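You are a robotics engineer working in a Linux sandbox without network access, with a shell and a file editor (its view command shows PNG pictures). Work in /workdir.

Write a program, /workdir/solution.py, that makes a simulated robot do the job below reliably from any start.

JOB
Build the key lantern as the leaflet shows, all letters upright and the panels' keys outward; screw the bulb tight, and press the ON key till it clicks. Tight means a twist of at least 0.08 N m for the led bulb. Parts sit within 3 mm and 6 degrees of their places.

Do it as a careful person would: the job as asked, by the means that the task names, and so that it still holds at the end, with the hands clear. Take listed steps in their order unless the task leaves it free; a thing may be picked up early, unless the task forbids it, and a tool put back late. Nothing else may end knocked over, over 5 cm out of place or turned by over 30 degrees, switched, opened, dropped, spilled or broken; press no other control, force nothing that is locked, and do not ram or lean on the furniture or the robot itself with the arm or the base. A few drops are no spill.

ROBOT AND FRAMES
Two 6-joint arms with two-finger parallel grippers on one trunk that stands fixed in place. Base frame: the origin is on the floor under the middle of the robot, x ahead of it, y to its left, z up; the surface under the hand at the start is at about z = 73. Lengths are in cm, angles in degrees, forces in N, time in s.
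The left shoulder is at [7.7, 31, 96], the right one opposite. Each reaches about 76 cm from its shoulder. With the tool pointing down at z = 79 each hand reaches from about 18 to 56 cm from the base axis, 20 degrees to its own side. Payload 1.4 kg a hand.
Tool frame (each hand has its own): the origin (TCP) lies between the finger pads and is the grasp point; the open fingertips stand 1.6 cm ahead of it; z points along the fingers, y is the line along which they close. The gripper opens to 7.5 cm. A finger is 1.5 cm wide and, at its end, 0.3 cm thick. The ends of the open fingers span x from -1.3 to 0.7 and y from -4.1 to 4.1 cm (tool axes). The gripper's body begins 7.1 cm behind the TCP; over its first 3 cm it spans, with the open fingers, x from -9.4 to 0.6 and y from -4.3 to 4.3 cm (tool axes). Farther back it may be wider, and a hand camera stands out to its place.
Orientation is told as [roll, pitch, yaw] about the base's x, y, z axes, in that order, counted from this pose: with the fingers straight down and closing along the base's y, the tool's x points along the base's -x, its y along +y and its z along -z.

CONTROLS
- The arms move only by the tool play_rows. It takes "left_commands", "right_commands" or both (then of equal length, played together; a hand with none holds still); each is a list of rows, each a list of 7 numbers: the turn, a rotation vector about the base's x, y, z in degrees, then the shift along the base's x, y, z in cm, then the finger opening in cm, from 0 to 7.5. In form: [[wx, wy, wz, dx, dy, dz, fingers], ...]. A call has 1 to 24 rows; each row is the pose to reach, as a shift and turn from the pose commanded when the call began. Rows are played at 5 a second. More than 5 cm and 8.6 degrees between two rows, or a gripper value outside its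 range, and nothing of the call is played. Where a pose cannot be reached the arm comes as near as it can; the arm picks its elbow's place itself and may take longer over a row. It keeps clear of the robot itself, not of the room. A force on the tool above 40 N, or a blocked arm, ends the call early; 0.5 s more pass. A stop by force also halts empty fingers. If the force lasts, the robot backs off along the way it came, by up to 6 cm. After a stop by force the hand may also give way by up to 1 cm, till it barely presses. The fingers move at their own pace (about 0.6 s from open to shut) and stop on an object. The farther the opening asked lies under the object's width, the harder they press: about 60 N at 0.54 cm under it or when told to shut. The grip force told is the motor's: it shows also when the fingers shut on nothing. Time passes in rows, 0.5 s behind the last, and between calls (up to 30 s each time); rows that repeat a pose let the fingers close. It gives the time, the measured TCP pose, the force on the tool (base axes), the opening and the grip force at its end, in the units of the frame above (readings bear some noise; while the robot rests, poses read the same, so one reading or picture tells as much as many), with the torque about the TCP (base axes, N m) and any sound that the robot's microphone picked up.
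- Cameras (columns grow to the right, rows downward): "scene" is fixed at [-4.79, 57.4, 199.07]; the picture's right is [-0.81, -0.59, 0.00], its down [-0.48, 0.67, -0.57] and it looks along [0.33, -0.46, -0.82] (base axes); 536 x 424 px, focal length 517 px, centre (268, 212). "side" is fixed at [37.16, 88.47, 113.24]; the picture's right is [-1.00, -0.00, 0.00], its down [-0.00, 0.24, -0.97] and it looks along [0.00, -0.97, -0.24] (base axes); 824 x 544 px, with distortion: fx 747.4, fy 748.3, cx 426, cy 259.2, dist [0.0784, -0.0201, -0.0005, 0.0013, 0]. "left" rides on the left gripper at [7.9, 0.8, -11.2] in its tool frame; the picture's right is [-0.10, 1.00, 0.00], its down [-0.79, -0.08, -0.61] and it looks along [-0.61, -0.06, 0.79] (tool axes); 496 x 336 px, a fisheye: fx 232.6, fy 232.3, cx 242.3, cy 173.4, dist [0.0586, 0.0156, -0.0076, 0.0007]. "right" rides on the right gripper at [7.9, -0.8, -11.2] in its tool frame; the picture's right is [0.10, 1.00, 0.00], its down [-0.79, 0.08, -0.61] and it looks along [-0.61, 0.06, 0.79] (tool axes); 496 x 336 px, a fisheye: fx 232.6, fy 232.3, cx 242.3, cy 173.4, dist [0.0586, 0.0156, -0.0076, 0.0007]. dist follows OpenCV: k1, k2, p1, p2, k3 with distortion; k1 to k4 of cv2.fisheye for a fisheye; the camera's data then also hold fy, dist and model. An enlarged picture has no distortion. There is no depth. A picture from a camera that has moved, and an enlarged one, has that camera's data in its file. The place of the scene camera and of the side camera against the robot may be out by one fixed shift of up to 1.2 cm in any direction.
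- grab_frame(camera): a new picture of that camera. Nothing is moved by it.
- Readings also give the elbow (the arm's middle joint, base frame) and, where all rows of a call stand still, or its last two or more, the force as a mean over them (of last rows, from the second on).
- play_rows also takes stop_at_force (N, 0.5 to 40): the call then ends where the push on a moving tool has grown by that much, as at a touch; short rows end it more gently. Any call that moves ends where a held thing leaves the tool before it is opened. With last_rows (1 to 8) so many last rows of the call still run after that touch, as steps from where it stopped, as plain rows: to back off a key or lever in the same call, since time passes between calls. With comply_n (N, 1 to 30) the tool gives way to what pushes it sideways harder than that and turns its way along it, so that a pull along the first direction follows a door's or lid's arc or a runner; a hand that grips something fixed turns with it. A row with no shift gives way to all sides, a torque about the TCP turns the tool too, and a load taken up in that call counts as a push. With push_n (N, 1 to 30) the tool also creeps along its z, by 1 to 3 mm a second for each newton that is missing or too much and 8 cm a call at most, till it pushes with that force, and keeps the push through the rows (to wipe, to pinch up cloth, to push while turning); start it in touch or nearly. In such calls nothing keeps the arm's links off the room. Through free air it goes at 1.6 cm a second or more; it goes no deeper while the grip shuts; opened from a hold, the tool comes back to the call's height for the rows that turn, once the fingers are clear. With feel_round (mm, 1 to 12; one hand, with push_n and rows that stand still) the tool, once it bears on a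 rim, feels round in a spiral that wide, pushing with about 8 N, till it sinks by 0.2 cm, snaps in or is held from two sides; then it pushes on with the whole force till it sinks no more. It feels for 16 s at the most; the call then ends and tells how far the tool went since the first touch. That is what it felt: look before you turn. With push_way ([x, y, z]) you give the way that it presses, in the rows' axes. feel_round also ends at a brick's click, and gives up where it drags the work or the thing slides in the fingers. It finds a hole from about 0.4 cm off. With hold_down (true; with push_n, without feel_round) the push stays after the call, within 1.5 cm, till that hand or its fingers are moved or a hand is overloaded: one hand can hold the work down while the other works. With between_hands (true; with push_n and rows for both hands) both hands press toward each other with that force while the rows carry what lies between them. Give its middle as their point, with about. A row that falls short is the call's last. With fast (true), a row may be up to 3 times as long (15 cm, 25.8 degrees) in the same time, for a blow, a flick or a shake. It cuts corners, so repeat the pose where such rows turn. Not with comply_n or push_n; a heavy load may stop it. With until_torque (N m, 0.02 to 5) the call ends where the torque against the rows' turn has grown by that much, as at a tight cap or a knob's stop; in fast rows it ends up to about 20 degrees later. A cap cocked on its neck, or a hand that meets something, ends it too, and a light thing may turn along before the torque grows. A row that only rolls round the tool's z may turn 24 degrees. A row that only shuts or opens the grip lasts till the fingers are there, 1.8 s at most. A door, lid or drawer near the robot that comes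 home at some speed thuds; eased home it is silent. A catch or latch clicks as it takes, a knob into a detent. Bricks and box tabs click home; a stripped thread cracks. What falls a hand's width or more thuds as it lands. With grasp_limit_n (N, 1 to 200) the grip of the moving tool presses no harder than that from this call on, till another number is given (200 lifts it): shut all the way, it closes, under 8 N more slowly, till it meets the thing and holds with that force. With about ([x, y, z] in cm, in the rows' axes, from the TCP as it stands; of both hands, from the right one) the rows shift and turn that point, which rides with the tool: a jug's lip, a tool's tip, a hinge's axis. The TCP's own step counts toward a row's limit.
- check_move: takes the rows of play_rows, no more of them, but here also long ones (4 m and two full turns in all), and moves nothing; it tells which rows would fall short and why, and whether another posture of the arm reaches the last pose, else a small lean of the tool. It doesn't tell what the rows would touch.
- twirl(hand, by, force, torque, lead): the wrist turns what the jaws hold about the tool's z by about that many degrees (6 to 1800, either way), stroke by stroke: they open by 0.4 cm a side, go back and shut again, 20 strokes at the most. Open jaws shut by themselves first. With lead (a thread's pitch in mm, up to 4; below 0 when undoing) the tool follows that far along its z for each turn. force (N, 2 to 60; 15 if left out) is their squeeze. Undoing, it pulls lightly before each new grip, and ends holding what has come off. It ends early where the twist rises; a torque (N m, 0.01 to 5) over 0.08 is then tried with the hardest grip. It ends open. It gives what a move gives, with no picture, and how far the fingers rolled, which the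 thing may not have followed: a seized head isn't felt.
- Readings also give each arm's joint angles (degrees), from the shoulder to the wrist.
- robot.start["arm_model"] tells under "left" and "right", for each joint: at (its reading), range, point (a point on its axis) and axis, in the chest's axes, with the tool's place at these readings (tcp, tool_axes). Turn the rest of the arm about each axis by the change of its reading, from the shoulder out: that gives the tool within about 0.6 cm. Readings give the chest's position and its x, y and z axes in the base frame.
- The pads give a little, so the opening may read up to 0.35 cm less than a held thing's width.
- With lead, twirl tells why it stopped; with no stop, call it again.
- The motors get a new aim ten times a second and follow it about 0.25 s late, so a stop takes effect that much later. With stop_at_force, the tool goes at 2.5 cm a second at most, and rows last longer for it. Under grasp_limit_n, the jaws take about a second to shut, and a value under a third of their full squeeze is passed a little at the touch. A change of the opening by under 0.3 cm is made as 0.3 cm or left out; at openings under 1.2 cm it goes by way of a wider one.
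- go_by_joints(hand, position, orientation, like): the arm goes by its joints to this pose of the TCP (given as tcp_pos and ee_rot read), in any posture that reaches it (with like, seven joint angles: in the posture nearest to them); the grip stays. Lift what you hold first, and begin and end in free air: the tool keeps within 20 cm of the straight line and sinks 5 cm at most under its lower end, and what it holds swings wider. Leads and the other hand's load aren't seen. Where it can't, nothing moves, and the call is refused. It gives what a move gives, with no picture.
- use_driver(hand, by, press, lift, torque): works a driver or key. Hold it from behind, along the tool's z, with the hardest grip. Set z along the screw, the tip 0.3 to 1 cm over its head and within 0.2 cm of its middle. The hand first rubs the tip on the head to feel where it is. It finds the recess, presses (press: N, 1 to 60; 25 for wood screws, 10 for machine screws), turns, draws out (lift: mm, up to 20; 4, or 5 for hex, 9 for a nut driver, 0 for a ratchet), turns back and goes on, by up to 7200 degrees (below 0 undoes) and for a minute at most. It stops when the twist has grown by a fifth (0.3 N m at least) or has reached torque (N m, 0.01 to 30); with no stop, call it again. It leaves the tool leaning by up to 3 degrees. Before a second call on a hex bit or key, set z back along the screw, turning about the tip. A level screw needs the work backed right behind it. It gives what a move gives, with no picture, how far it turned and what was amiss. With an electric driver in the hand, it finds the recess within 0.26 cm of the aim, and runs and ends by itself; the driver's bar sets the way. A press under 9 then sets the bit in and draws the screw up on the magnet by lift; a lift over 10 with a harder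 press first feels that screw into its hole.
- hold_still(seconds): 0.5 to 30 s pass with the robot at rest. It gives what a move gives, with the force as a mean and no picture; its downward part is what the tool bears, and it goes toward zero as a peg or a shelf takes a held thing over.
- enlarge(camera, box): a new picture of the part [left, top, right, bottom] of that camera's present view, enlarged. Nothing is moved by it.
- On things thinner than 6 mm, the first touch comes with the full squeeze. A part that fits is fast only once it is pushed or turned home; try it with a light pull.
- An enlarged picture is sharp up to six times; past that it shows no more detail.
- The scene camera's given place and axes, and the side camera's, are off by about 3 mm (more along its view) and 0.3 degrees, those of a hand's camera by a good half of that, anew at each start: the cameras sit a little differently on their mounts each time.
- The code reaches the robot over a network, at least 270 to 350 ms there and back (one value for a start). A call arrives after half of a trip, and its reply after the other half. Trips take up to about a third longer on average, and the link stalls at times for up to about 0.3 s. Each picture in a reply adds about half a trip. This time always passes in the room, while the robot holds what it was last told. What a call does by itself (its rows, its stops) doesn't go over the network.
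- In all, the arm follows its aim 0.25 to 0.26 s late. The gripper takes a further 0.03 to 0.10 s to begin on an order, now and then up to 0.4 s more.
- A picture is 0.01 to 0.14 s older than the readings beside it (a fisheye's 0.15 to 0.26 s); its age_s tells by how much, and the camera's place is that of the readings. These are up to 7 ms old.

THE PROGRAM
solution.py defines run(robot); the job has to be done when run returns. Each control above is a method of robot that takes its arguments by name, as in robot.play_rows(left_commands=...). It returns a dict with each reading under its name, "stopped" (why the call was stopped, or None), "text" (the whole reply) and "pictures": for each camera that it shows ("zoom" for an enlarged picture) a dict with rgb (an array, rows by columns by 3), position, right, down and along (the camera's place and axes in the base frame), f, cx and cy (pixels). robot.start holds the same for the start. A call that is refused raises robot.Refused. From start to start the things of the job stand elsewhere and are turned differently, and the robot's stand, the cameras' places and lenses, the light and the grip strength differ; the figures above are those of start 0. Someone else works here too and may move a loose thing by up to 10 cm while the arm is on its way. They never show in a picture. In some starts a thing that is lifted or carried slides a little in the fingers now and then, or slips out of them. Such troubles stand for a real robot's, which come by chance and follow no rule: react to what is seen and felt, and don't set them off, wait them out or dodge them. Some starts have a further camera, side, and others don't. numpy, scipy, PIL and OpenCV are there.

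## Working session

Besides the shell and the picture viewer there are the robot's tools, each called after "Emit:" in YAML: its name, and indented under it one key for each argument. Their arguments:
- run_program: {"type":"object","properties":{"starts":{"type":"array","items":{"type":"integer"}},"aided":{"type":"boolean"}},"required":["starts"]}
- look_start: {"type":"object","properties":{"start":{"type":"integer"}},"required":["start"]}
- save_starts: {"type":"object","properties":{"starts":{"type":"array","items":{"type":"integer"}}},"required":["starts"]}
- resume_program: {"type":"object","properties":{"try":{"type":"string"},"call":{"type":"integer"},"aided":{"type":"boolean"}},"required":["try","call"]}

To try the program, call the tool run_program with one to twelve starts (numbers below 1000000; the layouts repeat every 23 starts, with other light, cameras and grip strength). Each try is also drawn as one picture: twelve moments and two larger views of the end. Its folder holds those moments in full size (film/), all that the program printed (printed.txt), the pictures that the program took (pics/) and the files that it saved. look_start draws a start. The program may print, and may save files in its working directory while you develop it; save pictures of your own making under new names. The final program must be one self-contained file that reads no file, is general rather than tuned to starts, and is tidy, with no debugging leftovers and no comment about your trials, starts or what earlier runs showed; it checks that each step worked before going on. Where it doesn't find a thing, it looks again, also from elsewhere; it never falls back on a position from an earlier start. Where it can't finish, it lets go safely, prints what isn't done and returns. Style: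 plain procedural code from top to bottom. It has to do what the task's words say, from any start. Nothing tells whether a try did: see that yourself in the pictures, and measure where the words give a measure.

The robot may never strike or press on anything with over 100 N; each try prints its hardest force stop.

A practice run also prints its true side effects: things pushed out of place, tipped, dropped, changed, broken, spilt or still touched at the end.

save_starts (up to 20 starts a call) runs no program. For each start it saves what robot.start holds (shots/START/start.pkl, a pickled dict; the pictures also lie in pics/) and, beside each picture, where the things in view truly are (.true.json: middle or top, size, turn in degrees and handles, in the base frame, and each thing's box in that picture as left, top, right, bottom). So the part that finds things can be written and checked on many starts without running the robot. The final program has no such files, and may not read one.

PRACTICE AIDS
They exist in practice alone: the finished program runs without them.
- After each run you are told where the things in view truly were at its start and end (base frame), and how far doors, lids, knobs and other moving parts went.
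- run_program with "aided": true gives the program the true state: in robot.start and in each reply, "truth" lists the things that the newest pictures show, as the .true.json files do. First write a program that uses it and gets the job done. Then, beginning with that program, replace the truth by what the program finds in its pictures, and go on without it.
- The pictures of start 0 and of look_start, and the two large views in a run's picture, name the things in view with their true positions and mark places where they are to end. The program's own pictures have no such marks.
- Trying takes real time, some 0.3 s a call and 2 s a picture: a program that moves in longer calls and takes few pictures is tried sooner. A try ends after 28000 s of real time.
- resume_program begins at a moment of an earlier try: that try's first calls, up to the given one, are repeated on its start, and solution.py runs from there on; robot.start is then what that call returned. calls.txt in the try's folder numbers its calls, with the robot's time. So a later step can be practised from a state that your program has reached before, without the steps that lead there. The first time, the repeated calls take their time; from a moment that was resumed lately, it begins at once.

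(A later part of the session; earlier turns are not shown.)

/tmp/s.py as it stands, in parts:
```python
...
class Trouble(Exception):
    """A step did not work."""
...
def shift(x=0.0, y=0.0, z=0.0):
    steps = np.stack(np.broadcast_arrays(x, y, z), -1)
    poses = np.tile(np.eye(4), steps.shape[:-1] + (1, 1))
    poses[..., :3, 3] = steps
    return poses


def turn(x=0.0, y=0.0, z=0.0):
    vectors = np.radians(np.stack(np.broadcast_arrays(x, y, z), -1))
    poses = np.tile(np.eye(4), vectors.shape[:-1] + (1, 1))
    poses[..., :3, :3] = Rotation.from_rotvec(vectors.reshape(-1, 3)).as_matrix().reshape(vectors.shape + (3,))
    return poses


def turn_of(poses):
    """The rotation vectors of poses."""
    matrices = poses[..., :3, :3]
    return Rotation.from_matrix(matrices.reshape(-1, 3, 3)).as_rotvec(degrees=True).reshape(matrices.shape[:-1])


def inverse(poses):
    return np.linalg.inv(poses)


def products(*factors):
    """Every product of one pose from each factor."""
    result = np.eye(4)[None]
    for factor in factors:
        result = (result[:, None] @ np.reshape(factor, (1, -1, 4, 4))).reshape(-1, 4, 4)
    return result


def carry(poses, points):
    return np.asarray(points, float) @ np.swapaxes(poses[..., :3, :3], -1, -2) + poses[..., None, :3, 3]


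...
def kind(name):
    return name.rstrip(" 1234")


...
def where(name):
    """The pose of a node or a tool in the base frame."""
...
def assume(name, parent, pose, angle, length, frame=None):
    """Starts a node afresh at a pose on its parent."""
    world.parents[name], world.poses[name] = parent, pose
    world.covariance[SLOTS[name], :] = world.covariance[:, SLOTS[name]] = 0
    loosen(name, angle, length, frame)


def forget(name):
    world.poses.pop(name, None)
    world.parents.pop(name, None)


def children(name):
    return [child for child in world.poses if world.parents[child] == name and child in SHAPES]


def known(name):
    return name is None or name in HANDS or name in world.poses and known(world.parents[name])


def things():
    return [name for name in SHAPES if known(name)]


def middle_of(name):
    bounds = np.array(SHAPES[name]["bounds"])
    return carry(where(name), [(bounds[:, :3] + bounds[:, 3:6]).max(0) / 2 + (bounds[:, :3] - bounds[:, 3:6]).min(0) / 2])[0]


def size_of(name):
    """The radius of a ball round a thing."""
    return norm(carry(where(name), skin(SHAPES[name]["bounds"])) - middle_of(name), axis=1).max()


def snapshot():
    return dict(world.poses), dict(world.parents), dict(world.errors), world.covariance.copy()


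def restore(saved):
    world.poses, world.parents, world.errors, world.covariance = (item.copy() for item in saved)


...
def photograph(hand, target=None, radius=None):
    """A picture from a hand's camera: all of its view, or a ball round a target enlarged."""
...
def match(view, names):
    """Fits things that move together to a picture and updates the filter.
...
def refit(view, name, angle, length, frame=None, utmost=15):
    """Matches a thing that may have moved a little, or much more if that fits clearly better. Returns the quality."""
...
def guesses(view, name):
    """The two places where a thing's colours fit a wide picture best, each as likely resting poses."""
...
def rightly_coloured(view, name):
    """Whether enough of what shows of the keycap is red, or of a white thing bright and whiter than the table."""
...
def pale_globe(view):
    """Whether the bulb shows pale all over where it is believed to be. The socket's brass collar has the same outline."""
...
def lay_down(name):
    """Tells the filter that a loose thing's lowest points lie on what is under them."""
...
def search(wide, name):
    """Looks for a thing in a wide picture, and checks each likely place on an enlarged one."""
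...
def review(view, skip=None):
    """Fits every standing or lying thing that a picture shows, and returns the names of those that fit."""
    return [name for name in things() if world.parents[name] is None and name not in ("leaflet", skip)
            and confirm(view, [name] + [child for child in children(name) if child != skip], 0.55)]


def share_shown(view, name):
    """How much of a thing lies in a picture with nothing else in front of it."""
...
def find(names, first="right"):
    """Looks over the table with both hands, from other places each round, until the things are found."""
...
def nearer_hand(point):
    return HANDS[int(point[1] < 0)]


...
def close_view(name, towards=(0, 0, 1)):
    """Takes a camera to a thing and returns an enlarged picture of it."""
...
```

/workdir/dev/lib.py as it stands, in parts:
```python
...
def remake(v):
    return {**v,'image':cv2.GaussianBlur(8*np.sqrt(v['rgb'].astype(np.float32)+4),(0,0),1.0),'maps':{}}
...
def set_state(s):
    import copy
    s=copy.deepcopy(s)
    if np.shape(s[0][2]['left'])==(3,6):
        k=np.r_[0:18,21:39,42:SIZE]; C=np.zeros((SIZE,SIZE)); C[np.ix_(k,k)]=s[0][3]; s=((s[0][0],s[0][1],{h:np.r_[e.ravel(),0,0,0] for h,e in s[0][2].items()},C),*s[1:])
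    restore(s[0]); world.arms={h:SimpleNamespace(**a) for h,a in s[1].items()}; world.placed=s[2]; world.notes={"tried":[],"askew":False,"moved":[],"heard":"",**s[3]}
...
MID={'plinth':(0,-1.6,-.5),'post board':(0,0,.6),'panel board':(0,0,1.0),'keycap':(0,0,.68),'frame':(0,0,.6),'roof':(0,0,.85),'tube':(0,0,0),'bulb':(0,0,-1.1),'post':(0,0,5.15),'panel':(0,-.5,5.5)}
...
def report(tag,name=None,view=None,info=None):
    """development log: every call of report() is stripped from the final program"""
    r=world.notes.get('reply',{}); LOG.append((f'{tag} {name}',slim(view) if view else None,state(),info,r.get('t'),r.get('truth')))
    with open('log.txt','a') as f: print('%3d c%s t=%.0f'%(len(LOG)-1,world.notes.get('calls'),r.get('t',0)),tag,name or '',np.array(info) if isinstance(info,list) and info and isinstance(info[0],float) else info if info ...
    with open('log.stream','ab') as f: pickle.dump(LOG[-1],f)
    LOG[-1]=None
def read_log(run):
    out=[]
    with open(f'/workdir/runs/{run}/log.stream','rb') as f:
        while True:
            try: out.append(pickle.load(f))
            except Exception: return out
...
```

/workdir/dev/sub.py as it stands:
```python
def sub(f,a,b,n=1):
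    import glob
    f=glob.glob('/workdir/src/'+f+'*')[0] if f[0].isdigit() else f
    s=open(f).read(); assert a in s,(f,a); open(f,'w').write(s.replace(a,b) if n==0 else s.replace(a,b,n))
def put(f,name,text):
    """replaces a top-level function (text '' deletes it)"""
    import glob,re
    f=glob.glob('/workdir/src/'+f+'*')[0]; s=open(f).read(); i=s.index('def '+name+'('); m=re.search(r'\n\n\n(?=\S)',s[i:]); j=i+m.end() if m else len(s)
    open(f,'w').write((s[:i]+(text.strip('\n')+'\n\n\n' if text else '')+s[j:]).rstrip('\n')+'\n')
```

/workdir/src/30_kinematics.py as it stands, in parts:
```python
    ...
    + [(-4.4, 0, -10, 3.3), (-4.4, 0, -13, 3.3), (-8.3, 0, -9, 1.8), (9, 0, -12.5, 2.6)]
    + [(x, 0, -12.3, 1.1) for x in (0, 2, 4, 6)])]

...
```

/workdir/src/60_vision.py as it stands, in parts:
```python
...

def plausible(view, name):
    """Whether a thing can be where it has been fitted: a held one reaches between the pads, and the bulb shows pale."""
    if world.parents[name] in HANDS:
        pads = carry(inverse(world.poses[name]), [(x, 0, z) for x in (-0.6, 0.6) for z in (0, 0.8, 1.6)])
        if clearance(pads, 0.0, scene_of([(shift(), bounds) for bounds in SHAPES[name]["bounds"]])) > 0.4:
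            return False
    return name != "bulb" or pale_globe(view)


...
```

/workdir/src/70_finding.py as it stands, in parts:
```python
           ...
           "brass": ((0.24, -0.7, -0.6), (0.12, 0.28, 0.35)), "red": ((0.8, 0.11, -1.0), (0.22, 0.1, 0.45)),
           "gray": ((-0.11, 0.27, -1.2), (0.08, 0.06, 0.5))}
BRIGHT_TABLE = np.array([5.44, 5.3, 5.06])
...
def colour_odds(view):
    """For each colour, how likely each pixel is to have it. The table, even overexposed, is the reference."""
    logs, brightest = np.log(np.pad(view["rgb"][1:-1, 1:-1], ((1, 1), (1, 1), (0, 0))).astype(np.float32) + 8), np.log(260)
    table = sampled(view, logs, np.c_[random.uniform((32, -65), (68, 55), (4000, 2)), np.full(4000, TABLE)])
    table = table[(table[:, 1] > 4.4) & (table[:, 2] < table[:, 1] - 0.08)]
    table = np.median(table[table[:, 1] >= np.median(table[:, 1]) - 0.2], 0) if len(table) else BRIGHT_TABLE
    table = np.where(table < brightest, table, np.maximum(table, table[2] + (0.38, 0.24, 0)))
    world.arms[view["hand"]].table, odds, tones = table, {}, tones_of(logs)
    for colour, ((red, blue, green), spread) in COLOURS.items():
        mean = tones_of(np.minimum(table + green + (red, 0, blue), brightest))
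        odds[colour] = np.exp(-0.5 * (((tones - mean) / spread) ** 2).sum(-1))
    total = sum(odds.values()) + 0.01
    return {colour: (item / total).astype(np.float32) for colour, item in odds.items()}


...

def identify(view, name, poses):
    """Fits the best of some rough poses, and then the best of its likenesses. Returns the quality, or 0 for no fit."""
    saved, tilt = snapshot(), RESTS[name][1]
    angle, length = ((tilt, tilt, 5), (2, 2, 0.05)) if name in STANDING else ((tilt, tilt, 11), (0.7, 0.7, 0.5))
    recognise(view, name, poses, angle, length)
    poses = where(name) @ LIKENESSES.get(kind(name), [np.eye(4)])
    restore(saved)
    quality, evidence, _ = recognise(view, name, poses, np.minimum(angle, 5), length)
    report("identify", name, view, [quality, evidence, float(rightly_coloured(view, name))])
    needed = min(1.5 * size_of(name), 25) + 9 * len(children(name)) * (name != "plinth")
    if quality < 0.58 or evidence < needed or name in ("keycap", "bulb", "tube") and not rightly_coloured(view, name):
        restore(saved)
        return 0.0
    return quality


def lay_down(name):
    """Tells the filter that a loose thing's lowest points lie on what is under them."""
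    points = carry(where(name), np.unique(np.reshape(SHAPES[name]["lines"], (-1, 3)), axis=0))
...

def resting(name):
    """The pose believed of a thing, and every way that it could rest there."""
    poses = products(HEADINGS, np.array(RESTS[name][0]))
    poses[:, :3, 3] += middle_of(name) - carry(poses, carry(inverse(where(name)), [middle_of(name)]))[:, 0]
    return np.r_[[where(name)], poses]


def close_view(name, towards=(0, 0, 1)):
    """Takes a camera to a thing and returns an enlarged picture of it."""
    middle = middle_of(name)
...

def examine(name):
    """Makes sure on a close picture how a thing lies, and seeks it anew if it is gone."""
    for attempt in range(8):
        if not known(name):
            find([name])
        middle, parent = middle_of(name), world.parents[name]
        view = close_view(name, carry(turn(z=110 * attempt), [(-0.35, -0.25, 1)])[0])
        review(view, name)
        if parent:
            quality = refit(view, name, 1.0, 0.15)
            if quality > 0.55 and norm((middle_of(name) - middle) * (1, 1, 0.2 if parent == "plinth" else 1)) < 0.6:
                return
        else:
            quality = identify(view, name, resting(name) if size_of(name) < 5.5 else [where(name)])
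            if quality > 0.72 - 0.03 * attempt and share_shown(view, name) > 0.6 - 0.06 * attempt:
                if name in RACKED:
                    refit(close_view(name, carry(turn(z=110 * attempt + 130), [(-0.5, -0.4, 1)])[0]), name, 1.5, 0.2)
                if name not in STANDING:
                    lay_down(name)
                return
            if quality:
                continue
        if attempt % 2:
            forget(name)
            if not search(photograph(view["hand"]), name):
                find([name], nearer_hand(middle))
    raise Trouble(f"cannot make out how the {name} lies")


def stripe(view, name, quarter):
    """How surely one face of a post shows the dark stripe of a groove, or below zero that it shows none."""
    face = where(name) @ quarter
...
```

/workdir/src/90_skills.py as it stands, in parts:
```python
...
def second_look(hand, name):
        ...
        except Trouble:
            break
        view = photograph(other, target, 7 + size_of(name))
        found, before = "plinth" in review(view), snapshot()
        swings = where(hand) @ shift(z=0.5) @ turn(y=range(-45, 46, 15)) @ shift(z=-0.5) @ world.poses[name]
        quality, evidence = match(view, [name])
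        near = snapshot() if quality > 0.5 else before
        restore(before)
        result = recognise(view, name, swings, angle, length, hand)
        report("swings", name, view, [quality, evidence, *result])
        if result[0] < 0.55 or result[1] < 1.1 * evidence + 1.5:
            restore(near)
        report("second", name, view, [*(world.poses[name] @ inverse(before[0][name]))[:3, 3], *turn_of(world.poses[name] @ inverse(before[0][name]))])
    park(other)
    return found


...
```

```bash
cd /workdir; cat src/20_shapes.py src/40_belief.py; cat dev/lib.py dev/main.py dev/ff.py
```

```text
# ---------------------------------------------------------------- shapes
# A shape holds lists of: lines (sharp edges), cones and balls (round outlines), hulls (what hides things),
# bounds (what a hand must not hit) and spots (points of a known colour).

def shape(*parts, **own):
    keys = ("lines", "cones", "balls", "hulls", "bounds", "spots")
    return {key: [item for part in parts + (own,) for item in part.get(key, [])] for key in keys}


def oblong(width, depth, z, x=0.0, y=0.0):
    return np.array([[x + a * width / 2, y + b * depth / 2, z] for a, b in ((1, 1), (-1, 1), (-1, -1), (1, -1))])


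def square(side, z, x=0.0, y=0.0):
    return oblong(side, side, z, x, y)


def circle(radius, z, x=0.0, y=0.0, count=24):
    angles = np.linspace(0, 2 * np.pi, count, endpoint=False)
    return np.c_[x + radius * np.cos(angles), y + radius * np.sin(angles), np.full(count, z)]


def wires(*rings):
    """The edges round each ring and from each ring to the next."""
    pairs = [(ring, np.roll(ring, 1, 0)) for ring in rings] + list(zip(rings, rings[1:]))
    return {"lines": [line for pair in pairs for line in np.stack(pair, 1)]}


def hull(*rings):
    return {"hulls": [np.unique(ConvexHull(np.concatenate(rings)).equations.round(6), axis=0)]}


def bound(*rings, rounded=False):
    low, high = np.concatenate(rings).min(0), np.concatenate(rings).max(0)
    half = (high - low) / 2
    return {"bounds": [np.r_[low + half, (0, 0, half[2], half[0]) if rounded else (*half, 0)]]}


def block(*rings):
    return shape(wires(*rings), hull(*rings), bound(*rings))


def lathe(*profile, x=0.0, y=0.0, rims=True):
    """A convex turned body from (radius, z) pairs."""
    rings = [circle(radius, z, x, y) for radius, z in profile]
    return shape(*[wires(ring) for ring in rings if rims], hull(*rings), bound(*rings, rounded=True),
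                 cones=[(x, y, *low, *high) for low, high in zip(profile, profile[1:])])


def spots(colour, weight, *points):
    return {"spots": [(colour, weight, np.concatenate(points))]}


def around(ring, count=3):
    """Points spread along a ring's sides."""
    return np.concatenate([ring + share * (np.roll(ring, 1, 0) - ring) for share in np.arange(count) / count])


def plinth_shape(width=14.0, depth=17.2, height=3.0, hole=1.06, bore=0.71, socket=1.3, socket_top=2.22,
                 collar=2.16, collar_top=0.8, chamfer=0.2, housing=1.5, housing_top=0.5, stem=0.5, stem_top=0.95):
    top = oblong(width, depth, 0, 0, -1.6)
    return shape(
        block(top - (0, 0, height), top), *[wires(square(hole, 0, x, y)) for x, y, _ in square(10, 0)],
        lathe((collar, 0), (collar, collar_top - chamfer), (collar - chamfer, collar_top)),
        lathe((socket, collar_top), (socket, socket_top)), wires(circle(bore, socket_top)),
        block(square(housing, 0, *SWITCH), square(housing, housing_top, *SWITCH)),
        block(square(stem, housing_top, *SWITCH), square(stem, stem_top, *SWITCH)),
        spots("walnut", 0.7, around(oblong(12.5, 15.5, 0, 0, -1.6), 5), around(square(7, 0))),
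        spots("white", 0.3, circle(1, socket_top, count=8)),
        spots("walnut", -0.5, around(oblong(17, 20.2, -1.5, 0, -1.6), 5)))


def board_shape(width=25.0, depth=24.0, height=0.9):
    return shape(block(oblong(width, depth, -height), oblong(width, depth, 0)),
                 spots("green", 1, around(oblong(23.5, 22.5, 0), 10)),
                 spots("green", -1, around(oblong(27, 26, 0), 10)))


def post_board_shape(length=21.0, width=2.8, height=2.1, y=8.73):
    rack = oblong(length, width, height, 0, y)
    return shape(board_shape(), block(rack * (1, 1, 0), rack), spots("green", -0.6, around(rack, 6)),
                 spots("green", 0.3, around(oblong(18, 3, 0, 0, 3), 5)))


def panel_board_shape(span=5.03, rail=0.74, length=18.9, height=3.0, x=7.5, y=-6.0, ring=1.6, bore=0.73, top=1.43):
    rails = [oblong(rail, length, height, -5 + side * span) for side in (-1, 1)]
    sheets = [oblong(7, 0, z, -5, row) for row in PANEL_ROWS for z in (9, 10.5)]
    return shape(board_shape(), *[block(rail * (1, 1, 0), rail) for rail in rails],
                 lathe((ring, 0), (ring, top), x=x, y=y), wires(circle(bore, top, x, y)),
                 spots("yellow", 0.7, *sheets), spots("green", -0.3, circle(1.2, top, x, y, 8)))


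def post_shape(side=1.8, height=11.2, groove=0.49, floor=0.37, peg=0.71, peg_top=12.33, tip=0.35, chamfer=0.19,
               tenon=1.0, tenon_end=-2.0):
    """The origin is at the foot of the body, and the grooves face +x and +y."""
    s, g, f = side / 2, groove / 2, floor
    section = np.array([(-s, -s, 0), (s, -s, 0), (s, -g, 0), (f, -g, 0), (f, g, 0), (s, g, 0), (s, s, 0),
                        (g, s, 0), (g, f, 0), (-g, f, 0), (-g, s, 0), (-s, s, 0)])
    pieces = [(-s, f, -s, f), (-s, s, -s, -g), (-s, -g, -s, s), (g, s, g, s)]
    return shape(
        wires(section, section + (0, 0, height)), bound(section, section + (0, 0, height)),
        *[hull(list(itertools.product(piece[:2], piece[2:], (0, height)))) for piece in pieces],
        block(square(peg, height), square(peg, peg_top - chamfer), square(tip, peg_top)),
        block(square(tenon - 2 * chamfer, tenon_end), square(tenon, tenon_end + chamfer), square(tenon, 0)),
        spots("beech", 1, np.outer(np.arange(-1.7, 12.3, 0.8), (0, 0, 1)), *[square(1.1, z) for z in (0.5, 5.5, 10.7)]),
        spots("beech", -1, *[square(4.4, z) for z in (1, 5, 10)], np.outer((-3, -2.6, -2.3, 12.6, 12.9, 13.3), (0, 0, 1))))


def panel_shape(width=9.1, height=11.0, thick=0.41, pitch=1.92, row=1.71, key=1.745, face=1.325, rise=0.965):
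    """The origin is at the middle of the lower edge, and the keys face -y."""
    def rim(beyond):
        return carry(turn(x=90), around(oblong(width + 2 * beyond, height + 2 * beyond, 0, 0, height / 2), 8))

    keys = [carry(shift((i - 1.5) * pitch, -thick / 2, row + j * pitch) @ turn(x=90), [square(key, 0), square(face, rise)])
            for i in range(4) for j in range(4)]
    return shape(block(oblong(width, thick, 0), oblong(width, thick, height)), bound(*np.concatenate(keys)),
                 *[shape(wires(*rings), hull(*rings)) for rings in keys],
                 spots("yellow", 1, rim(-0.3), oblong(6, 0, 9.5), oblong(2, 0, 9.5)), spots("yellow", -0.7, rim(0.4), rim(1)))


def frame_shape(side=12.6, height=1.18, window=7.2, hole=0.78):
    bar = oblong(side, (side - window) / 2, 0, 0, (side + window) / 4)
    bars = [carry(quarter, [bar, bar + (0, 0, height)]) for quarter in QUARTERS]
    return shape(wires(square(side, 0), square(side, height)), wires(square(window, 0), square(window, height)),
                 *[wires(square(hole, height, x, y)) for x, y, _ in square(10, 0)],
                 *[shape(hull(*rings), bound(*rings)) for rings in bars],
                 spots("walnut", 1, around(square(11.5, height), 5), around(square(8.3, height), 4)),
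                 spots("walnut", -0.5, around(square(4.5, 0.6))), spots("walnut", -0.5, around(square(15, 0.6), 5)))


def roof_shape(side=8.24, edge=0.34, top=7.63, height=0.67, plug=7.0, depth=0.7, stem=0.5, neck=1.5, knob=0.9, crown=2.6):
    """The origin is under the plate, where it rests on the frame."""
    return shape(block(square(side, 0), square(side, edge), square(top, height)),
                 block(square(plug, -depth), square(plug, 0)), lathe((stem, height), (stem, neck)),
                 lathe((knob, neck), (knob, crown - 0.2), (knob - 0.2, crown)),
                 spots("beech", 0.5, around(square(6.8, height), 4), around(square(4, height))),
                 spots("brass", 0.5, circle(0.5, 2, count=8)), spots("beech", -0.4, around(square(10, 0), 4)),
                 spots("brass", -0.5, circle(2, 1, count=8)))


def tube_shape(outer=2.5, inner=2.2, height=8.0):
    """The origin is at the middle."""
    ends = (-height / 2, height / 2)
    return shape(lathe(*[(outer, z) for z in ends]), *[wires(circle(inner, z)) for z in ends],
                 spots("white", 1, *[circle(2.2, z, count=8) for z in (-3.6, -1.2, 1.2, 3.6)]),
                 spots("white", -0.8, *[circle(4.2, z, count=8) for z in (-5.2, 0, 5.2)]))


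def bulb_shape(globe=1.75, waist=1.3, waist_z=-1.25, neck=0.72, neck_z=-2.48, base=0.66, base_z=-3.73, tip=0.3, end=-4.05):
    """The origin is at the middle of the globe, and the screw base points along -z."""
    rings = [circle(globe * np.cos(angle), globe * np.sin(angle), count=10) for angle in np.linspace(-1.2, 1.2, 5)]
    return shape(hull(*rings), bound(*rings, rounded=True), {"balls": [globe]},
                 lathe((neck, neck_z), (waist, waist_z), rims=False), wires(circle(neck, neck_z)),
                 lathe((tip, end), (base, base_z), (base, neck_z), rims=False), wires(circle(base, base_z)),
                 spots("white", 0.7, circle(1.2, 0, count=8), circle(0.5, 1.1, count=4)),
                 spots("white", 0.3, circle(0.3, -2.3, count=4)),
                 spots("white", -1, circle(3, 0, count=8), circle(1.5, 2.7, count=4), circle(2, -3, count=4)))


def keycap_shape(side=1.75, waist=0.92, top=1.485, height=1.37, mouth=0.85, tall=0.643, o_x=-0.313, o_wide=0.617,
                 n_x=0.328, n_wide=0.516, pen=0.124):
    """The origin is at the middle of the underside, and the word ON stands upright along +y."""
    a, b, c = n_wide / 2, tall / 2, n_wide / 2 - pen
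    letter_n = np.array([(-a, -b), (-c, -b), (-c, b - 0.2), (c, -b), (a, -b), (a, b), (c, b), (c, 0.2 - b), (-c, b), (-a, b)])
    letter_o = [circle(1, 0, count=12) * (o_wide / 2 - inset, b - inset, 0) + (o_x, 0, height) for inset in (0, pen)]
    return shape(block(square(side, 0), square(side, waist), square(top, height)), wires(square(mouth, 0)),
                 *[wires(ring) for ring in letter_o],
                 wires(np.c_[letter_n + (n_x, 0), np.full(10, height)]),
                 spots("red", 1, square(1.3, 0.2), square(1.1, 0.9), around(square(0.6, 0.5))),
                 spots("red", -1, circle(2, 0.7, count=8), square(2, -0.9), square(2, 2.3)))


def leaflet_shape(width=42.0, length=29.7):
    """The origin is at the middle of the lower edge, and the print faces -y."""
    sheet, low = oblong(width, 0.2, 0, 0, 0.1), [(x, 0, z) for x in (-1, 1) for z in (1, 3, 5, 7, 9)]
    return shape(wires(np.r_[sheet[2:], sheet[:1:-1] + (0, 0, length)]), hull(sheet, sheet + (0, 0, length)),
                 bound(sheet, sheet + (0, 3, length)),
                 spots("white", 1, np.linspace((-20, 0, 0.6), (20, 0, 0.6), 14), np.multiply(low, (20.3, 1, 1))),
                 spots("white", -1, np.linspace((-20, -1, -0.5), (20, -1, -0.5), 14), np.multiply(low, (22, 1, 1))))


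def hand_hulls(opening):
    """What the fingers and the palm hide, in the tool's frame."""
    x, z, thick = np.transpose([(0.75, 1.7, 0.4), (-0.55, 1.7, 0.4), (-1.4, 0.7, 0.6), (-4.8, -2.3, 1.9),
                                (0.75, -4.5, 2.8), (-7, -4.5, 2.8)])
    inner = np.full(len(x), opening / 2 - 0.12)
    sides = [hull(np.c_[x, side * inner, z], np.c_[x, side * (opening / 2 + thick), z]) for side in (-1, 1)]
    return shape(*sides, hull(*[oblong(10.4, max(opening + 5.8, 8.8), z, -4.4) for z in (-3.9, -14)]))["hulls"]


SWITCH = (0.0, -8.5)
PANEL_ROWS = (-8.1, -2.7, 2.7, 8.1)
POSTS = [f"post {number}" for number in range(1, 5)]
PANELS = [f"panel {number}" for number in range(1, 5)]
SHAPES = {"plinth": plinth_shape(), "post board": post_board_shape(), "panel board": panel_board_shape(),
          "keycap": keycap_shape(), "bulb": bulb_shape(), "tube": tube_shape(), "frame": frame_shape(),
          "roof": roof_shape(), "leaflet": leaflet_shape(),
          **dict.fromkeys(POSTS, post_shape()), **dict.fromkeys(PANELS, panel_shape())}
SUPPORTS = ("plinth", "post board", "panel board")
STANDING = (*SUPPORTS, "leaflet")
LOOSE = ("keycap", "bulb", "tube", "frame", "roof")
RACKED = (*POSTS, *PANELS)

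# The ways a thing can rest on a level top, and by how many degrees it may be tilted out of them.
RESTS = {"plinth": ([shift(z=3.2)], 0.1), "post board": ([shift(z=0.9)], 0.1), "panel board": ([shift(z=0.9)], 0.1),
         "leaflet": ([turn(x=-27)], 1), "frame": ([shift()], 3), "roof": ([shift(z=0.7), shift(z=2.2) @ turn(x=152)], 7),
         "keycap": ([shift(), shift(z=0.9) @ turn(x=90), shift(z=0.5) @ turn(x=35), shift(z=1.35) @ turn(x=180)], 9),
         "bulb": ([shift(z=1.75) @ turn(x=72), shift(z=4)], 12),
         "tube": ([shift(z=z) @ turn(x=tilt) for z, tilt in ((4, 0), (4.3, 30), (4, 60), (2.5, 90))], 10),
         **dict.fromkeys(POSTS, ([shift(z=0.9) @ turn(x=90)], 7)),
         **dict.fromkeys(PANELS, ([shift(z=0.2) @ turn(x=-90), shift(z=1.17) @ turn(x=90)], 6))}


def kind(name):
    return name.rstrip(" 1234")


# ---------------------------------------------------------------- what the robot believes
# Each node has a pose on its parent (None is the room, and a hand's name its tool). The filter's state holds
# a twist for each node and, for each arm, the errors of its joints (offset, sag under weight, slack) and
# a shift of the whole arm.

CAMERAS = {hand: f"{hand} camera" for hand in HANDS}
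SLOTS = {hand: slice(21 * i, 21 * i + 21) for i, hand in enumerate(HANDS)}
SLOTS.update({name: slice(42 + 6 * i, 48 + 6 * i) for i, name in enumerate([*CAMERAS.values(), *SHAPES])})
SIZE = 42 + 6 * (len(SLOTS) - 2)
SLACK = np.array([0.17, 0.16, 0.16, 0.26, 0.24, 0.24])
BACKLASH = np.array([0.12, 0.08, 0.04, 0.02, 0.09, 0.07])

world = SimpleNamespace(robot=None, poses={}, parents={}, errors={}, covariance=None, arms={}, placed={}, notes={})


def joint_error(hand, joints):
    """What the true joint angles have over their readings, backlash aside."""
    offset, sag, slack = world.errors[hand][:18].reshape(3, 6)
    return offset + sag * gravity(joints) + slack


def joints_now(hand):
    arm = world.arms[hand]
    return arm.read + joint_error(hand, arm.read) - arm.side * BACKLASH


def base_of(hand):
    return shift(*world.errors[hand][18:])


def tool_at(hand, joints):
    return base_of(hand) @ forward(hand, joints)


def where(name):
    """The pose of a node or a tool in the base frame."""
    if name is None:
        return np.eye(4)
    if name in HANDS:
        return tool_at(name, joints_now(name))
    return where(world.parents[name]) @ world.poses[name]


def sensitivity(name):
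    """How the filter's state moves a node, as a twist in the base frame."""
    if name is not None and name not in HANDS:
        matrix = sensitivity(world.parents[name])
        matrix[:, SLOTS[name]] = adjoint(where(name))
        return matrix
    matrix = np.zeros((6, SIZE))
    if name in HANDS:
        moves = adjoint(base_of(name)) @ jacobian(name, joints_now(name))
        matrix[:, SLOTS[name]] = np.c_[moves, moves * gravity(world.arms[name].read), moves, np.eye(6)[:, 3:]]
    return matrix


def relative_sensitivity(name, other):
    """How the filter's state moves a node against another, as a twist in the node's own frame."""
    return adjoint(inverse(where(name))) @ (sensitivity(name) - sensitivity(other))


def correct(change):
    for hand in HANDS:
        world.errors[hand] = world.errors[hand] + change[SLOTS[hand]]
    for name in world.poses:
        world.poses[name] = world.poses[name] @ twisted(change[SLOTS[name]])


def observe(rows, misfit, noise):
    """Updates the filter with a linear measurement."""
    gain = world.covariance @ rows.T @ np.linalg.inv(rows @ world.covariance @ rows.T + np.diag(np.square(noise)))
    world.covariance = world.covariance - gain @ rows @ world.covariance
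    correct(gain @ misfit)


def loosen(name, angle, length, frame=None):
    """Adds doubt to a node's pose, about the axes of a frame (by default the base's axes at the node)."""
    pose = where(name)
    to_own = adjoint(inverse(pose) @ (shift(*pose[:3, 3]) if frame is None else frame))
    spread = np.r_[np.radians(angle) * np.ones(3), length * np.ones(3)]
    world.covariance[SLOTS[name], SLOTS[name]] += to_own * spread ** 2 @ to_own.T


def assume(name, parent, pose, angle, length, frame=None):
    """Starts a node afresh at a pose on its parent."""
    world.parents[name], world.poses[name] = parent, pose
    world.covariance[SLOTS[name], :] = world.covariance[:, SLOTS[name]] = 0
    loosen(name, angle, length, frame)


def forget(name):
    world.poses.pop(name, None)
    world.parents.pop(name, None)


def children(name):
    return [child for child in world.poses if world.parents[child] == name and child in SHAPES]


def known(name):
    return name is None or name in HANDS or name in world.poses and known(world.parents[name])


def things():
    return [name for name in SHAPES if known(name)]


def middle_of(name):
    bounds = np.array(SHAPES[name]["bounds"])
    return carry(where(name), [(bounds[:, :3] + bounds[:, 3:6]).max(0) / 2 + (bounds[:, :3] - bounds[:, 3:6]).min(0) / 2])[0]


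def size_of(name):
    """The radius of a ball round a thing."""
    return norm(carry(where(name), skin(SHAPES[name]["bounds"])) - middle_of(name), axis=1).max()


def snapshot():
    return dict(world.poses), dict(world.parents), dict(world.errors), world.covariance.copy()


def restore(saved):
    world.poses, world.parents, world.errors, world.covariance = (item.copy() for item in saved)


def renew_slack(hand, travel):
    """A joint that has travelled takes up its slack anew."""
    kept = np.exp(-travel / 12)
    world.errors[hand] = world.errors[hand] * np.r_[np.ones(12), kept, np.ones(3)]
    scale, index = np.ones(SIZE), np.arange(SIZE)[SLOTS[hand]][12:18]
    scale[index] = kept
    world.covariance *= np.outer(scale, scale)
    world.covariance[index, index] += (1 - kept ** 2) * SLACK ** 2
"""Loads the program's parts into this module, with drawing helpers for development."""
import glob as _glob, os, sys, time, pickle, json
from PIL import Image
for _f in sorted(_glob.glob(os.environ.get('SRC','/workdir/src')+'/*.py')): exec(compile(open(_f).read(),_f,'exec'),globals())
np.set_printoptions(precision=2,suppress=True,linewidth=220)
def overlay(view,names=None,k=1.5):
    im=cv2.resize(view['rgb'],None,fx=k,fy=k,interpolation=cv2.INTER_CUBIC)
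    for n in names or things():
        P,D,_=edge_samples(view,n)
        if not len(P): continue
        at,no,_=imaged(view,in_camera(view,n),P,D); off,sure=nearest_edges(view,at,no,3)
        for u,nn,o,s in zip(at,no,off,sure):
            t=nn[::-1]*(1,-1)*1.5
            cv2.line(im,tuple(int(v) for v in ((u-t)*k-.5)*16),tuple(int(v) for v in ((u+t)*k-.5)*16),(0,255,0) if s>.4 and abs(o)<1.5 else (0,80,255),1,cv2.LINE_AA,4)
    return im
def sheet(ims,cols=3,path='/workdir/m.png',labels=None):
    h=max(m.shape[0] for m in ims); w=max(m.shape[1] for m in ims); W=np.zeros((h*((len(ims)+cols-1)//cols),w*min(cols,len(ims)),3),np.uint8)
    for i,m in enumerate(ims):
        W[i//cols*h:i//cols*h+m.shape[0],i%cols*w:i%cols*w+m.shape[1]]=m
        if labels: cv2.putText(W,str(labels[i]),(i%cols*w+3,i//cols*h+14),0,.5,(0,255,255),1,cv2.LINE_AA)
    Image.fromarray(W).save(path)
def remake(v):
    return {**v,'image':cv2.GaussianBlur(8*np.sqrt(v['rgb'].astype(np.float32)+4),(0,0),1.0),'maps':{}}
def slim(v): return {k:x for k,x in v.items() if k not in('image','maps','colours')}
def state():
    import copy
    arms={h:{k:(v if k!='lens' else {**v,'rgb':np.broadcast_to(np.uint8(0),v['rgb'].shape[:2]+(0,))}) for k,v in vars(a).items()} for h,a in world.arms.items()}
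    return copy.deepcopy((snapshot(),arms,world.placed,{k:v for k,v in world.notes.items() if k!='reply'}))
def set_state(s):
    import copy
    s=copy.deepcopy(s)
    if np.shape(s[0][2]['left'])==(3,6):
        k=np.r_[0:18,21:39,42:SIZE]; C=np.zeros((SIZE,SIZE)); C[np.ix_(k,k)]=s[0][3]; s=((s[0][0],s[0][1],{h:np.r_[e.ravel(),0,0,0] for h,e in s[0][2].items()},C),*s[1:])
    restore(s[0]); world.arms={h:SimpleNamespace(**a) for h,a in s[1].items()}; world.placed=s[2]; world.notes={"tried":[],"askew":False,"moved":[],"heard":"",**s[3]}
TRUE={'plinth':'plinth','post board':'post board','panel board':'panel board','keycap':'keycap','bulb':'bulb','tube':'tube','frame':'frame','roof':'roof'}
def layout_truth(s):
    th=[]
    for s2 in (s%23,s%23+23):
        for f in _glob.glob(f'/workdir/shots/{s2}/pics/*.true.json'):
            for t in json.load(open(f))['things']:
                if not any(u['name']==t['name'] and norm(np.subtract(u['centre'],t['centre']))<2 for u in th): th.append(t)
    return th
MID={'plinth':(0,-1.6,-.5),'post board':(0,0,.6),'panel board':(0,0,1.0),'keycap':(0,0,.68),'frame':(0,0,.6),'roof':(0,0,.85),'tube':(0,0,0),'bulb':(0,0,-1.1),'post':(0,0,5.15),'panel':(0,-.5,5.5)}
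def mid(n): return carry(where(n),[MID.get(n) or MID[n.split()[0]]])[0]
def true_pose(n,t): return shift(*t['centre'])@turn(z=t['yaw'])@shift(*-np.array(MID.get(n) or MID[n.split()[0]]))
LOG=[]
def report(tag,name=None,view=None,info=None):
    """development log: every call of report() is stripped from the final program"""
    r=world.notes.get('reply',{}); LOG.append((f'{tag} {name}',slim(view) if view else None,state(),info,r.get('t'),r.get('truth')))
    with open('log.txt','a') as f: print('%3d c%s t=%.0f'%(len(LOG)-1,world.notes.get('calls'),r.get('t',0)),tag,name or '',np.array(info) if isinstance(info,list) and info and isinstance(info[0],float) else info if info is not None else '',file=f)
    with open('log.stream','ab') as f: pickle.dump(LOG[-1],f)
    LOG[-1]=None
def read_log(run):
    out=[]
    with open(f'/workdir/runs/{run}/log.stream','rb') as f:
        while True:
            try: out.append(pickle.load(f))
            except Exception: return out
class Counted:
    """the robot, counting calls as calls.txt does"""
    def __init__(s,r,n=0): s.__dict__.update(r=r,n=n,start=r.start,Refused=r.Refused)
    def __getattr__(s,k):
        def f(**a):
            s.n+=1; world.notes['calls']=s.n; r=getattr(s.r,k)(**a)
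            with open('texts.txt','a') as o: print(s.n,k,{x:y for x,y in a.items() if 'commands' not in x},[len(y) for x,y in a.items() if 'commands' in x],' | '.join(l for l in r.get('text','').split('\n') if not any(w in l for w in('joint angles','elbow','chest','truth')))[:900],file=o)
            return r
        return f
def begin(robot):
    """wakes up, or takes the state of an earlier run (resume.txt: 'run logindex') when resumed"""
    if robot.start['t']<0.5: wake_up(Counted(robot)); return False
    for line in open('/workdir/resume.txt'):
        run,i=line.split()
        if run.split('start')[1]==os.getcwd().split('start')[1].split('_')[0]: break
    e=read_log(run)[int(i)]; set_state(e[2]); world.notes.setdefault("heard",""); world.notes.setdefault("moved",[]); world.notes["red"]=PANELS[1:3]; world.robot=Counted(robot,world.notes['calls']); world.notes['reply']=robot.start
    return True
import sys,os; sys.path.insert(0,'/workdir/dev')
import lib
from lib import *
import traceback
START=int(os.getcwd().split('start')[1].split('_')[0])
RNG=np.random.default_rng(START)
def hooks(todo):
    """things in todo slip out once, somewhere on their way to the plinth"""
    old_insert,old_drive=lib.insert,lib.drive; armed=[]
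    def insert2(hand,name,seat):
        if name in todo: todo.remove(name); armed.append(name)
        old_insert(hand,name,seat)
    def drive2(hand,path,opening=None,learn=False):
        if armed and armed[0] in children(hand):
            name=armed.pop(); k=int(RNG.integers(2,max(len(path)-2,3))); old_drive(hand,path[:k]); w=world.arms[hand].width
            report('INJECT',name,None,[float(k),len(path),*middle_of(name)])
            play(hand,[world.arms[hand].aim]*4,w+(2.0 if name in PANELS else 1.0)); play(hand,[world.arms[hand].aim]*4,0)
            raise Trouble('INJECTED drop')
        old_drive(hand,path,opening,learn)
    lib.insert,lib.drive=insert2,drive2
def record(name,seen):
    hand=world.parents[name]; under=middle_of(name); forget(name)
    report('fall0',name,photograph(hand),under)
    truth=world.robot.hold_still(seconds=0.5).get('truth') or world.notes['reply']['truth']
    c=[t for t in truth if kind(name)+'|' in t['name']+'|' and all(norm(np.subtract(t['centre'],q))>1.2 for q in seen+[mid(n) for n in things() if n!='leaflet'])]
    if not c: report('nofall',name); return
    t=min(c,key=lambda t:norm(np.subtract(t['centre'],under)[:2])); p=np.array(t['centre']); seen.append(p); report('truth',name,None,t)
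    for towards in ((-0.35,-0.25,1),(-0.2,0.45,1)):
        h=nearer_hand(p); park(OTHER[h]); go_and_view(h,p,26,towards,p[None]+square(3,1.5))
        v=photograph(h); review(v); report('fallwide',name,v,t); report('fallzoom',name,photograph(h,p,9.7),t)
def falls():
    fill_racks(); persist(survey,'plinth'); persist(place_plinth,'plinth'); persist(install,'tube',SEATS['tube']); seen=[]
    for names in (POSTS,PANELS):
        order=least_pairing(direct_costs(names,where('plinth')[None])[0],seats_allowed(names))[0]
        for row,name in enumerate(names):
            try: install(name,SEATS[kind(name)][[order[row]]])
            except Trouble as e:
                if 'INJECT' in str(e): record(name,seen)
                else: report('TROUBLE',name,None,str(e)); return
def run(robot):
    todo={' '.join(l.split()[1:]) for l in open('/workdir/drops.txt') if l.split()[:1]==[str(START)]}
    if START//1000==5: todo={*POSTS[2:],*PANELS}
    hooks(todo)
    resumed=begin(robot); t=time.process_time()
    try:
        if START//1000==5 and not resumed: falls()
        elif not resumed: build()
        else:
            if not os.path.exists('/workdir/site'): world.notes.setdefault('site',where('plinth'))
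            assemble()
    except Trouble as e: print(e)
    except Exception: print(traceback.format_exc()[-400:])
    try:
        for h in HANDS: park(h)
    except Exception: print('no park')
    print('cpu',round(time.process_time()-t),'placed',len(world.placed))
from lib import *
import lib,glob
# ff.py PREFIX kind from : offline finder on the recorded falls
lib.report=lambda *a,**k:None
ims=[];lab=[];k=0;a=int(sys.argv[3]) if len(sys.argv)>3 else 0
for r in sorted(glob.glob('/workdir/runs/%s*'%sys.argv[1])):
    r=os.path.basename(r); L=read_log(r)
    for i,e in enumerate(L):
        if e[0].startswith('fallwide '+sys.argv[2]):
            k+=1
            if not a<k<=a+24: continue
            n=e[0][9:]; set_state(e[2]); t=e[3]; t0=time.time(); w=remake(e[1]); z=remake(L[i+1][1]); G=guesses(w,n); t1=time.time(); out='none'
            for poses in G:
                d=norm(carry(poses[0],[MID[kind(n)]])[0]-t['centre'])
                if d>8: out='far %.0f'%d; continue
                q=identify(z,n,poses)
                if q: lay_down(n); out='q%.2f d%.1f err %s tilt %.0f/%d'%(q,d,mid(n)-t['centre'],tilt_of(where(n)),t['tilt']); break
                out='rejected d%.1f'%d; assume(n,None,poses[0],1,1)
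            print(r[-4:],i,n,len(G),out,'%.1fs %.1fs'%(t1-t0,time.time()-t1))
            ims.append(cv2.resize(overlay(z,[n] if known(n) else ['plinth'],k=1),(300,300),interpolation=cv2.INTER_AREA)); lab.append(f'{r[-4:]}:{i} {out[:12]}')
sheet(ims,6,labels=lab)
```

```bash
cd /workdir/dev; cp -r ../src /tmp/src_043; cat > /tmp/e.py <<'EOF'
from sub import *
sub('70','''           "gray": ((-0.11, 0.27, -1.2), (0.08, 0.06, 0.5))}''','''           "gray": ((-0.11, 0.27, -1.2), (0.08, 0.06, 0.5)), "lemon": ((-0.12, -0.13, 0.2), (0.05, 0.08, 0.15))}''')
sub('70','''    total = sum(odds.values()) + 0.01
''','''    odds["yellow"] += odds.pop("lemon")  # a panel's back under the light
    total = sum(odds.values()) + 0.01
''')
put('70','recognise','''
def recognise(view, name, poses, angle, length, parent=None, head_start=0):
    """Tries poses for a thing on a picture and keeps the best. Returns its quality, evidence and lead in evidence."""
    saved, results = snapshot(), []
    for pose in poses:
        restore(saved)
        assume(name, parent, inverse(where(parent)) @ pose, angle, length, where(parent) if parent in HANDS else None)
        results.append((*match(view, [name] + children(name)), snapshot(), 0 if results else head_start))
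    results.sort(key=lambda result: -result[1] - result[3])
    quality, evidence, best, _ = results[0]
    restore(best)
    return quality, evidence, evidence - max([0] + [result[1] for result in results[1:]])
''')
put('70','identify','''
def identify(view, name, poses):
    """Fits the best of some rough poses, and then the best of its likenesses. Returns the quality, or 0 for no fit."""
    saved, tilt = snapshot(), RESTS[name][1]
    angle, length = ((tilt, tilt, 5), (2, 2, 0.05)) if name in STANDING else ((tilt, tilt, 11), (0.7, 0.7, 0.5))
    recognise(view, name, poses, angle, length)
    alike = where(name) @ LIKENESSES.get(kind(name), [np.eye(4)])
    alike = alike[np.argsort(norm(turn_of(inverse(poses[0]) @ alike), axis=1))]
    restore(saved)
    quality, evidence, _ = recognise(view, name, alike, np.minimum(angle, 5), length, head_start=1.0)
    report("identify", name, view, [quality, evidence, float(rightly_coloured(view, name))])
    needed = min(1.5 * size_of(name), 25) + 9 * len(children(name)) * (name != "plinth")
    discoloured = name in ("keycap", "bulb", "tube") and not rightly_coloured(view, name)
    if quality < 0.58 or evidence < needed or discoloured or on_its_twin(name):
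        restore(saved)
        return 0.0
    return quality
''')
sub('60','''def plausible(view, name):''','''def on_its_twin(name):
    """Whether a post or panel has been fitted to another of its kind."""
    return any(kind(other) == kind(name) and norm(middle_of(other) - middle_of(name)) < 1.3 for other in things() if other != name)


def plausible(view, name):''')
sub('60','''    return name != "bulb" or pale_globe(view)''','''    return pale_globe(view) if name == "bulb" else not on_its_twin(name)''')
put('70','resting','''
def resting(name):
    """The pose believed of a thing, and other ways in which it could rest there."""
    if size_of(name) > 5.5:
        return shift(z=(0, -1, 1) if name in RACKED else [0]) @ where(name)
    poses = products(HEADINGS, np.array(RESTS[name][0]))
    poses[:, :3, 3] += middle_of(name) - carry(poses, carry(inverse(where(name)), [middle_of(name)]))[:, 0]
    return np.r_[[where(name)], poses]
''')
put('70','examine','''
def examine(name):
    """Makes sure on a close picture how a thing lies, and seeks it anew if it is gone."""
    for attempt in range(8):
        if not known(name):
            find([name])
        middle, parent, least = middle_of(name), world.parents[name], (0.78 if name in RACKED else 0.72) - 0.03 * attempt
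        view = close_view(name, carry(turn(z=110 * attempt), [(-0.35, -0.25, 1)])[0])
        review(view, name)
        if parent:
            saved, quality = snapshot(), refit(view, name, 1.0, 0.15)
            if quality > 0.55 and norm((middle_of(name) - middle) * (1, 1, 0.2 if parent == "plinth" else 1)) < 0.6:
                return
            restore(saved)
        else:
            quality = identify(view, name, resting(name))
            if quality > least and name in RACKED:
                view = close_view(name, carry(turn(z=110 * attempt + 130), [(-0.5, -0.4, 1)])[0])
                quality = refit(view, name, 1.5, 0.2) + 0.03
            if quality > least and share_shown(view, name) > 0.6 - 0.06 * attempt:
                if name not in STANDING:
                    lay_down(name)
                return
            if quality > 0.5:
                continue
        if attempt % 2:
            forget(name)
            if not search(photograph(view["hand"]), name):
                find([name], nearer_hand(middle))
    raise Trouble(f"cannot make out how the {name} lies")
''')
sub('30','[(x, 0, -12.3, 1.1) for x in (0, 2, 4, 6)]','[(x, 0, -12.3, 2) for x in (0, 2, 4, 6)]')
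EOF
PYTHONPATH=. python3 /tmp/e.py; cat > z.py <<'EOF'
from lib import *
import lib
lib.report=lambda *a,**k:None
for r,a,b,n in (('043_start401',335,352,'panel 3'),('043_start408',325,340,'panel 3'),('043_start409',333,350,'panel 4')):
    L=read_log(r)
    for i in range(a,min(b,len(L))):
        e=L[i]
        if e[0].startswith('wide'):
            set_state(e[2]); forget(n); G=guesses(remake(e[1]),n)
            print(r,i,[np.round(carry(p[0],[MID['panel']])[0],1).tolist() for p in G])
    print([ (t['name'],t['centre']) for t in (L[-1][5] or []) if 'panel' in t['name']])
EOF
python3 z.py; for s in 401 408 409; do tail -3 ../runs/043_start$s/log.txt; done; ls ../runs/043_start401
```

```text
043_start401 341 [[49.4, 9.7, 75.1], [46.3, 7.2, 76.5]]
043_start401 342 [[48.9, 9.8, 75.7], [48.5, 10.1, 75.1]]
043_start401 343 [[49.2, 9.0, 74.8], [47.3, 15.2, 78.5]]
043_start401 344 [[63.6, -16.1, 73.2], [58.6, 1.0, 78.4]]
043_start401 345 [[45.2, 4.3, 77.9]]
043_start401 346 []
043_start401 347 []
043_start401 348 [[48.9, 10.3, 74.7], [46.3, 3.4, 81.5]]
043_start401 349 [[44.9, 11.9, 80.6], [45.3, 11.6, 80.1]]
043_start401 350 [[49.1, 9.7, 75.5], [45.1, 12.7, 79.0]]
043_start401 351 [[49.2, 9.1, 74.9], [58.7, 11.0, 80.0]]
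[('cream key panel', [33.8, -3.9, 81.7]), ('red key panel', [39.2, -9.6, 81.7]), ('cream key panel', [58.4, 24.1, 79.4]), ('red key panel', [48.4, 10.4, 74.8]), ('panel board', [50.4, 20.2, 74.9])]
043_start408 330 [[29.9, 17.5, 74.2], [29.9, 17.5, 74.5]]
043_start408 331 [[29.9, 17.1, 75.0], [29.7, 17.6, 76.0]]
043_start408 332 []
043_start408 333 []
043_start408 334 [[48.7, -10.0, 82.1], [29.1, -17.2, 77.2]]
043_start408 335 [[45.6, -15.3, 77.2], [28.8, -19.3, 79.9]]
043_start408 336 []
043_start408 337 [[30.3, 20.2, 75.2], [55.9, -2.6, 77.6]]
043_start408 338 [[28.3, 17.5, 78.7], [29.9, 17.6, 74.6]]
043_start408 339 [[30.2, 17.1, 73.8], [30.0, 17.5, 76.4]]
[('cream key panel', [35.1, 5.1, 81.7]), ('red key panel', [40.8, -0.2, 81.7]), ('cream key panel', [52.9, 28.9, 79.4]), ('red key panel', [29.5, 17.3, 74.6]), ('panel board', [44.4, 26.2, 74.9])]
043_start409 339 [[49.0, 27.0, 75.3]]
043_start409 340 [[48.6, 27.5, 74.7], [52.7, 31.5, 77.9]]
043_start409 341 []
043_start409 342 []
043_start409 343 [[48.6, -8.1, 77.3], [57.2, -28.4, 73.3]]
043_start409 344 [[56.8, -30.3, 75.2], [50.5, -12.1, 77.9]]
043_start409 345 [[60.8, -27.8, 75.9], [60.0, -29.4, 77.0]]
043_start409 346 [[48.7, 12.6, 76.6]]
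043_start409 347 [[48.9, 27.7, 75.4]]
043_start409 348 [[47.5, 27.3, 76.0], [48.0, 15.4, 74.1]]
043_start409 349 []
[('cream key panel', [29.4, 3.3, 81.7]), ('red key panel', [35.4, 8.2, 81.7]), ('cream key panel', [48.6, 27.8, 74.8]), ('red key panel', [34.3, -2.8, 81.7])]
439 c819 t=1697 wide left 
440 c821 t=1701 wide left 
441 c821 t=1701 TROUBLE panel 3 cannot find the panel 3
430 c777 t=1595 wide left 
431 c779 t=1598 wide left 
432 c779 t=1598 TROUBLE panel 3 cannot find the panel 3
440 c781 t=1602 wide left 
441 c783 t=1607 wide left 
442 c783 t=1607 TROUBLE panel 4 cannot find the panel 4
calls.txt
film
film.png
log.stream
log.txt
pics
printed.txt
solution.py
texts.txt
```

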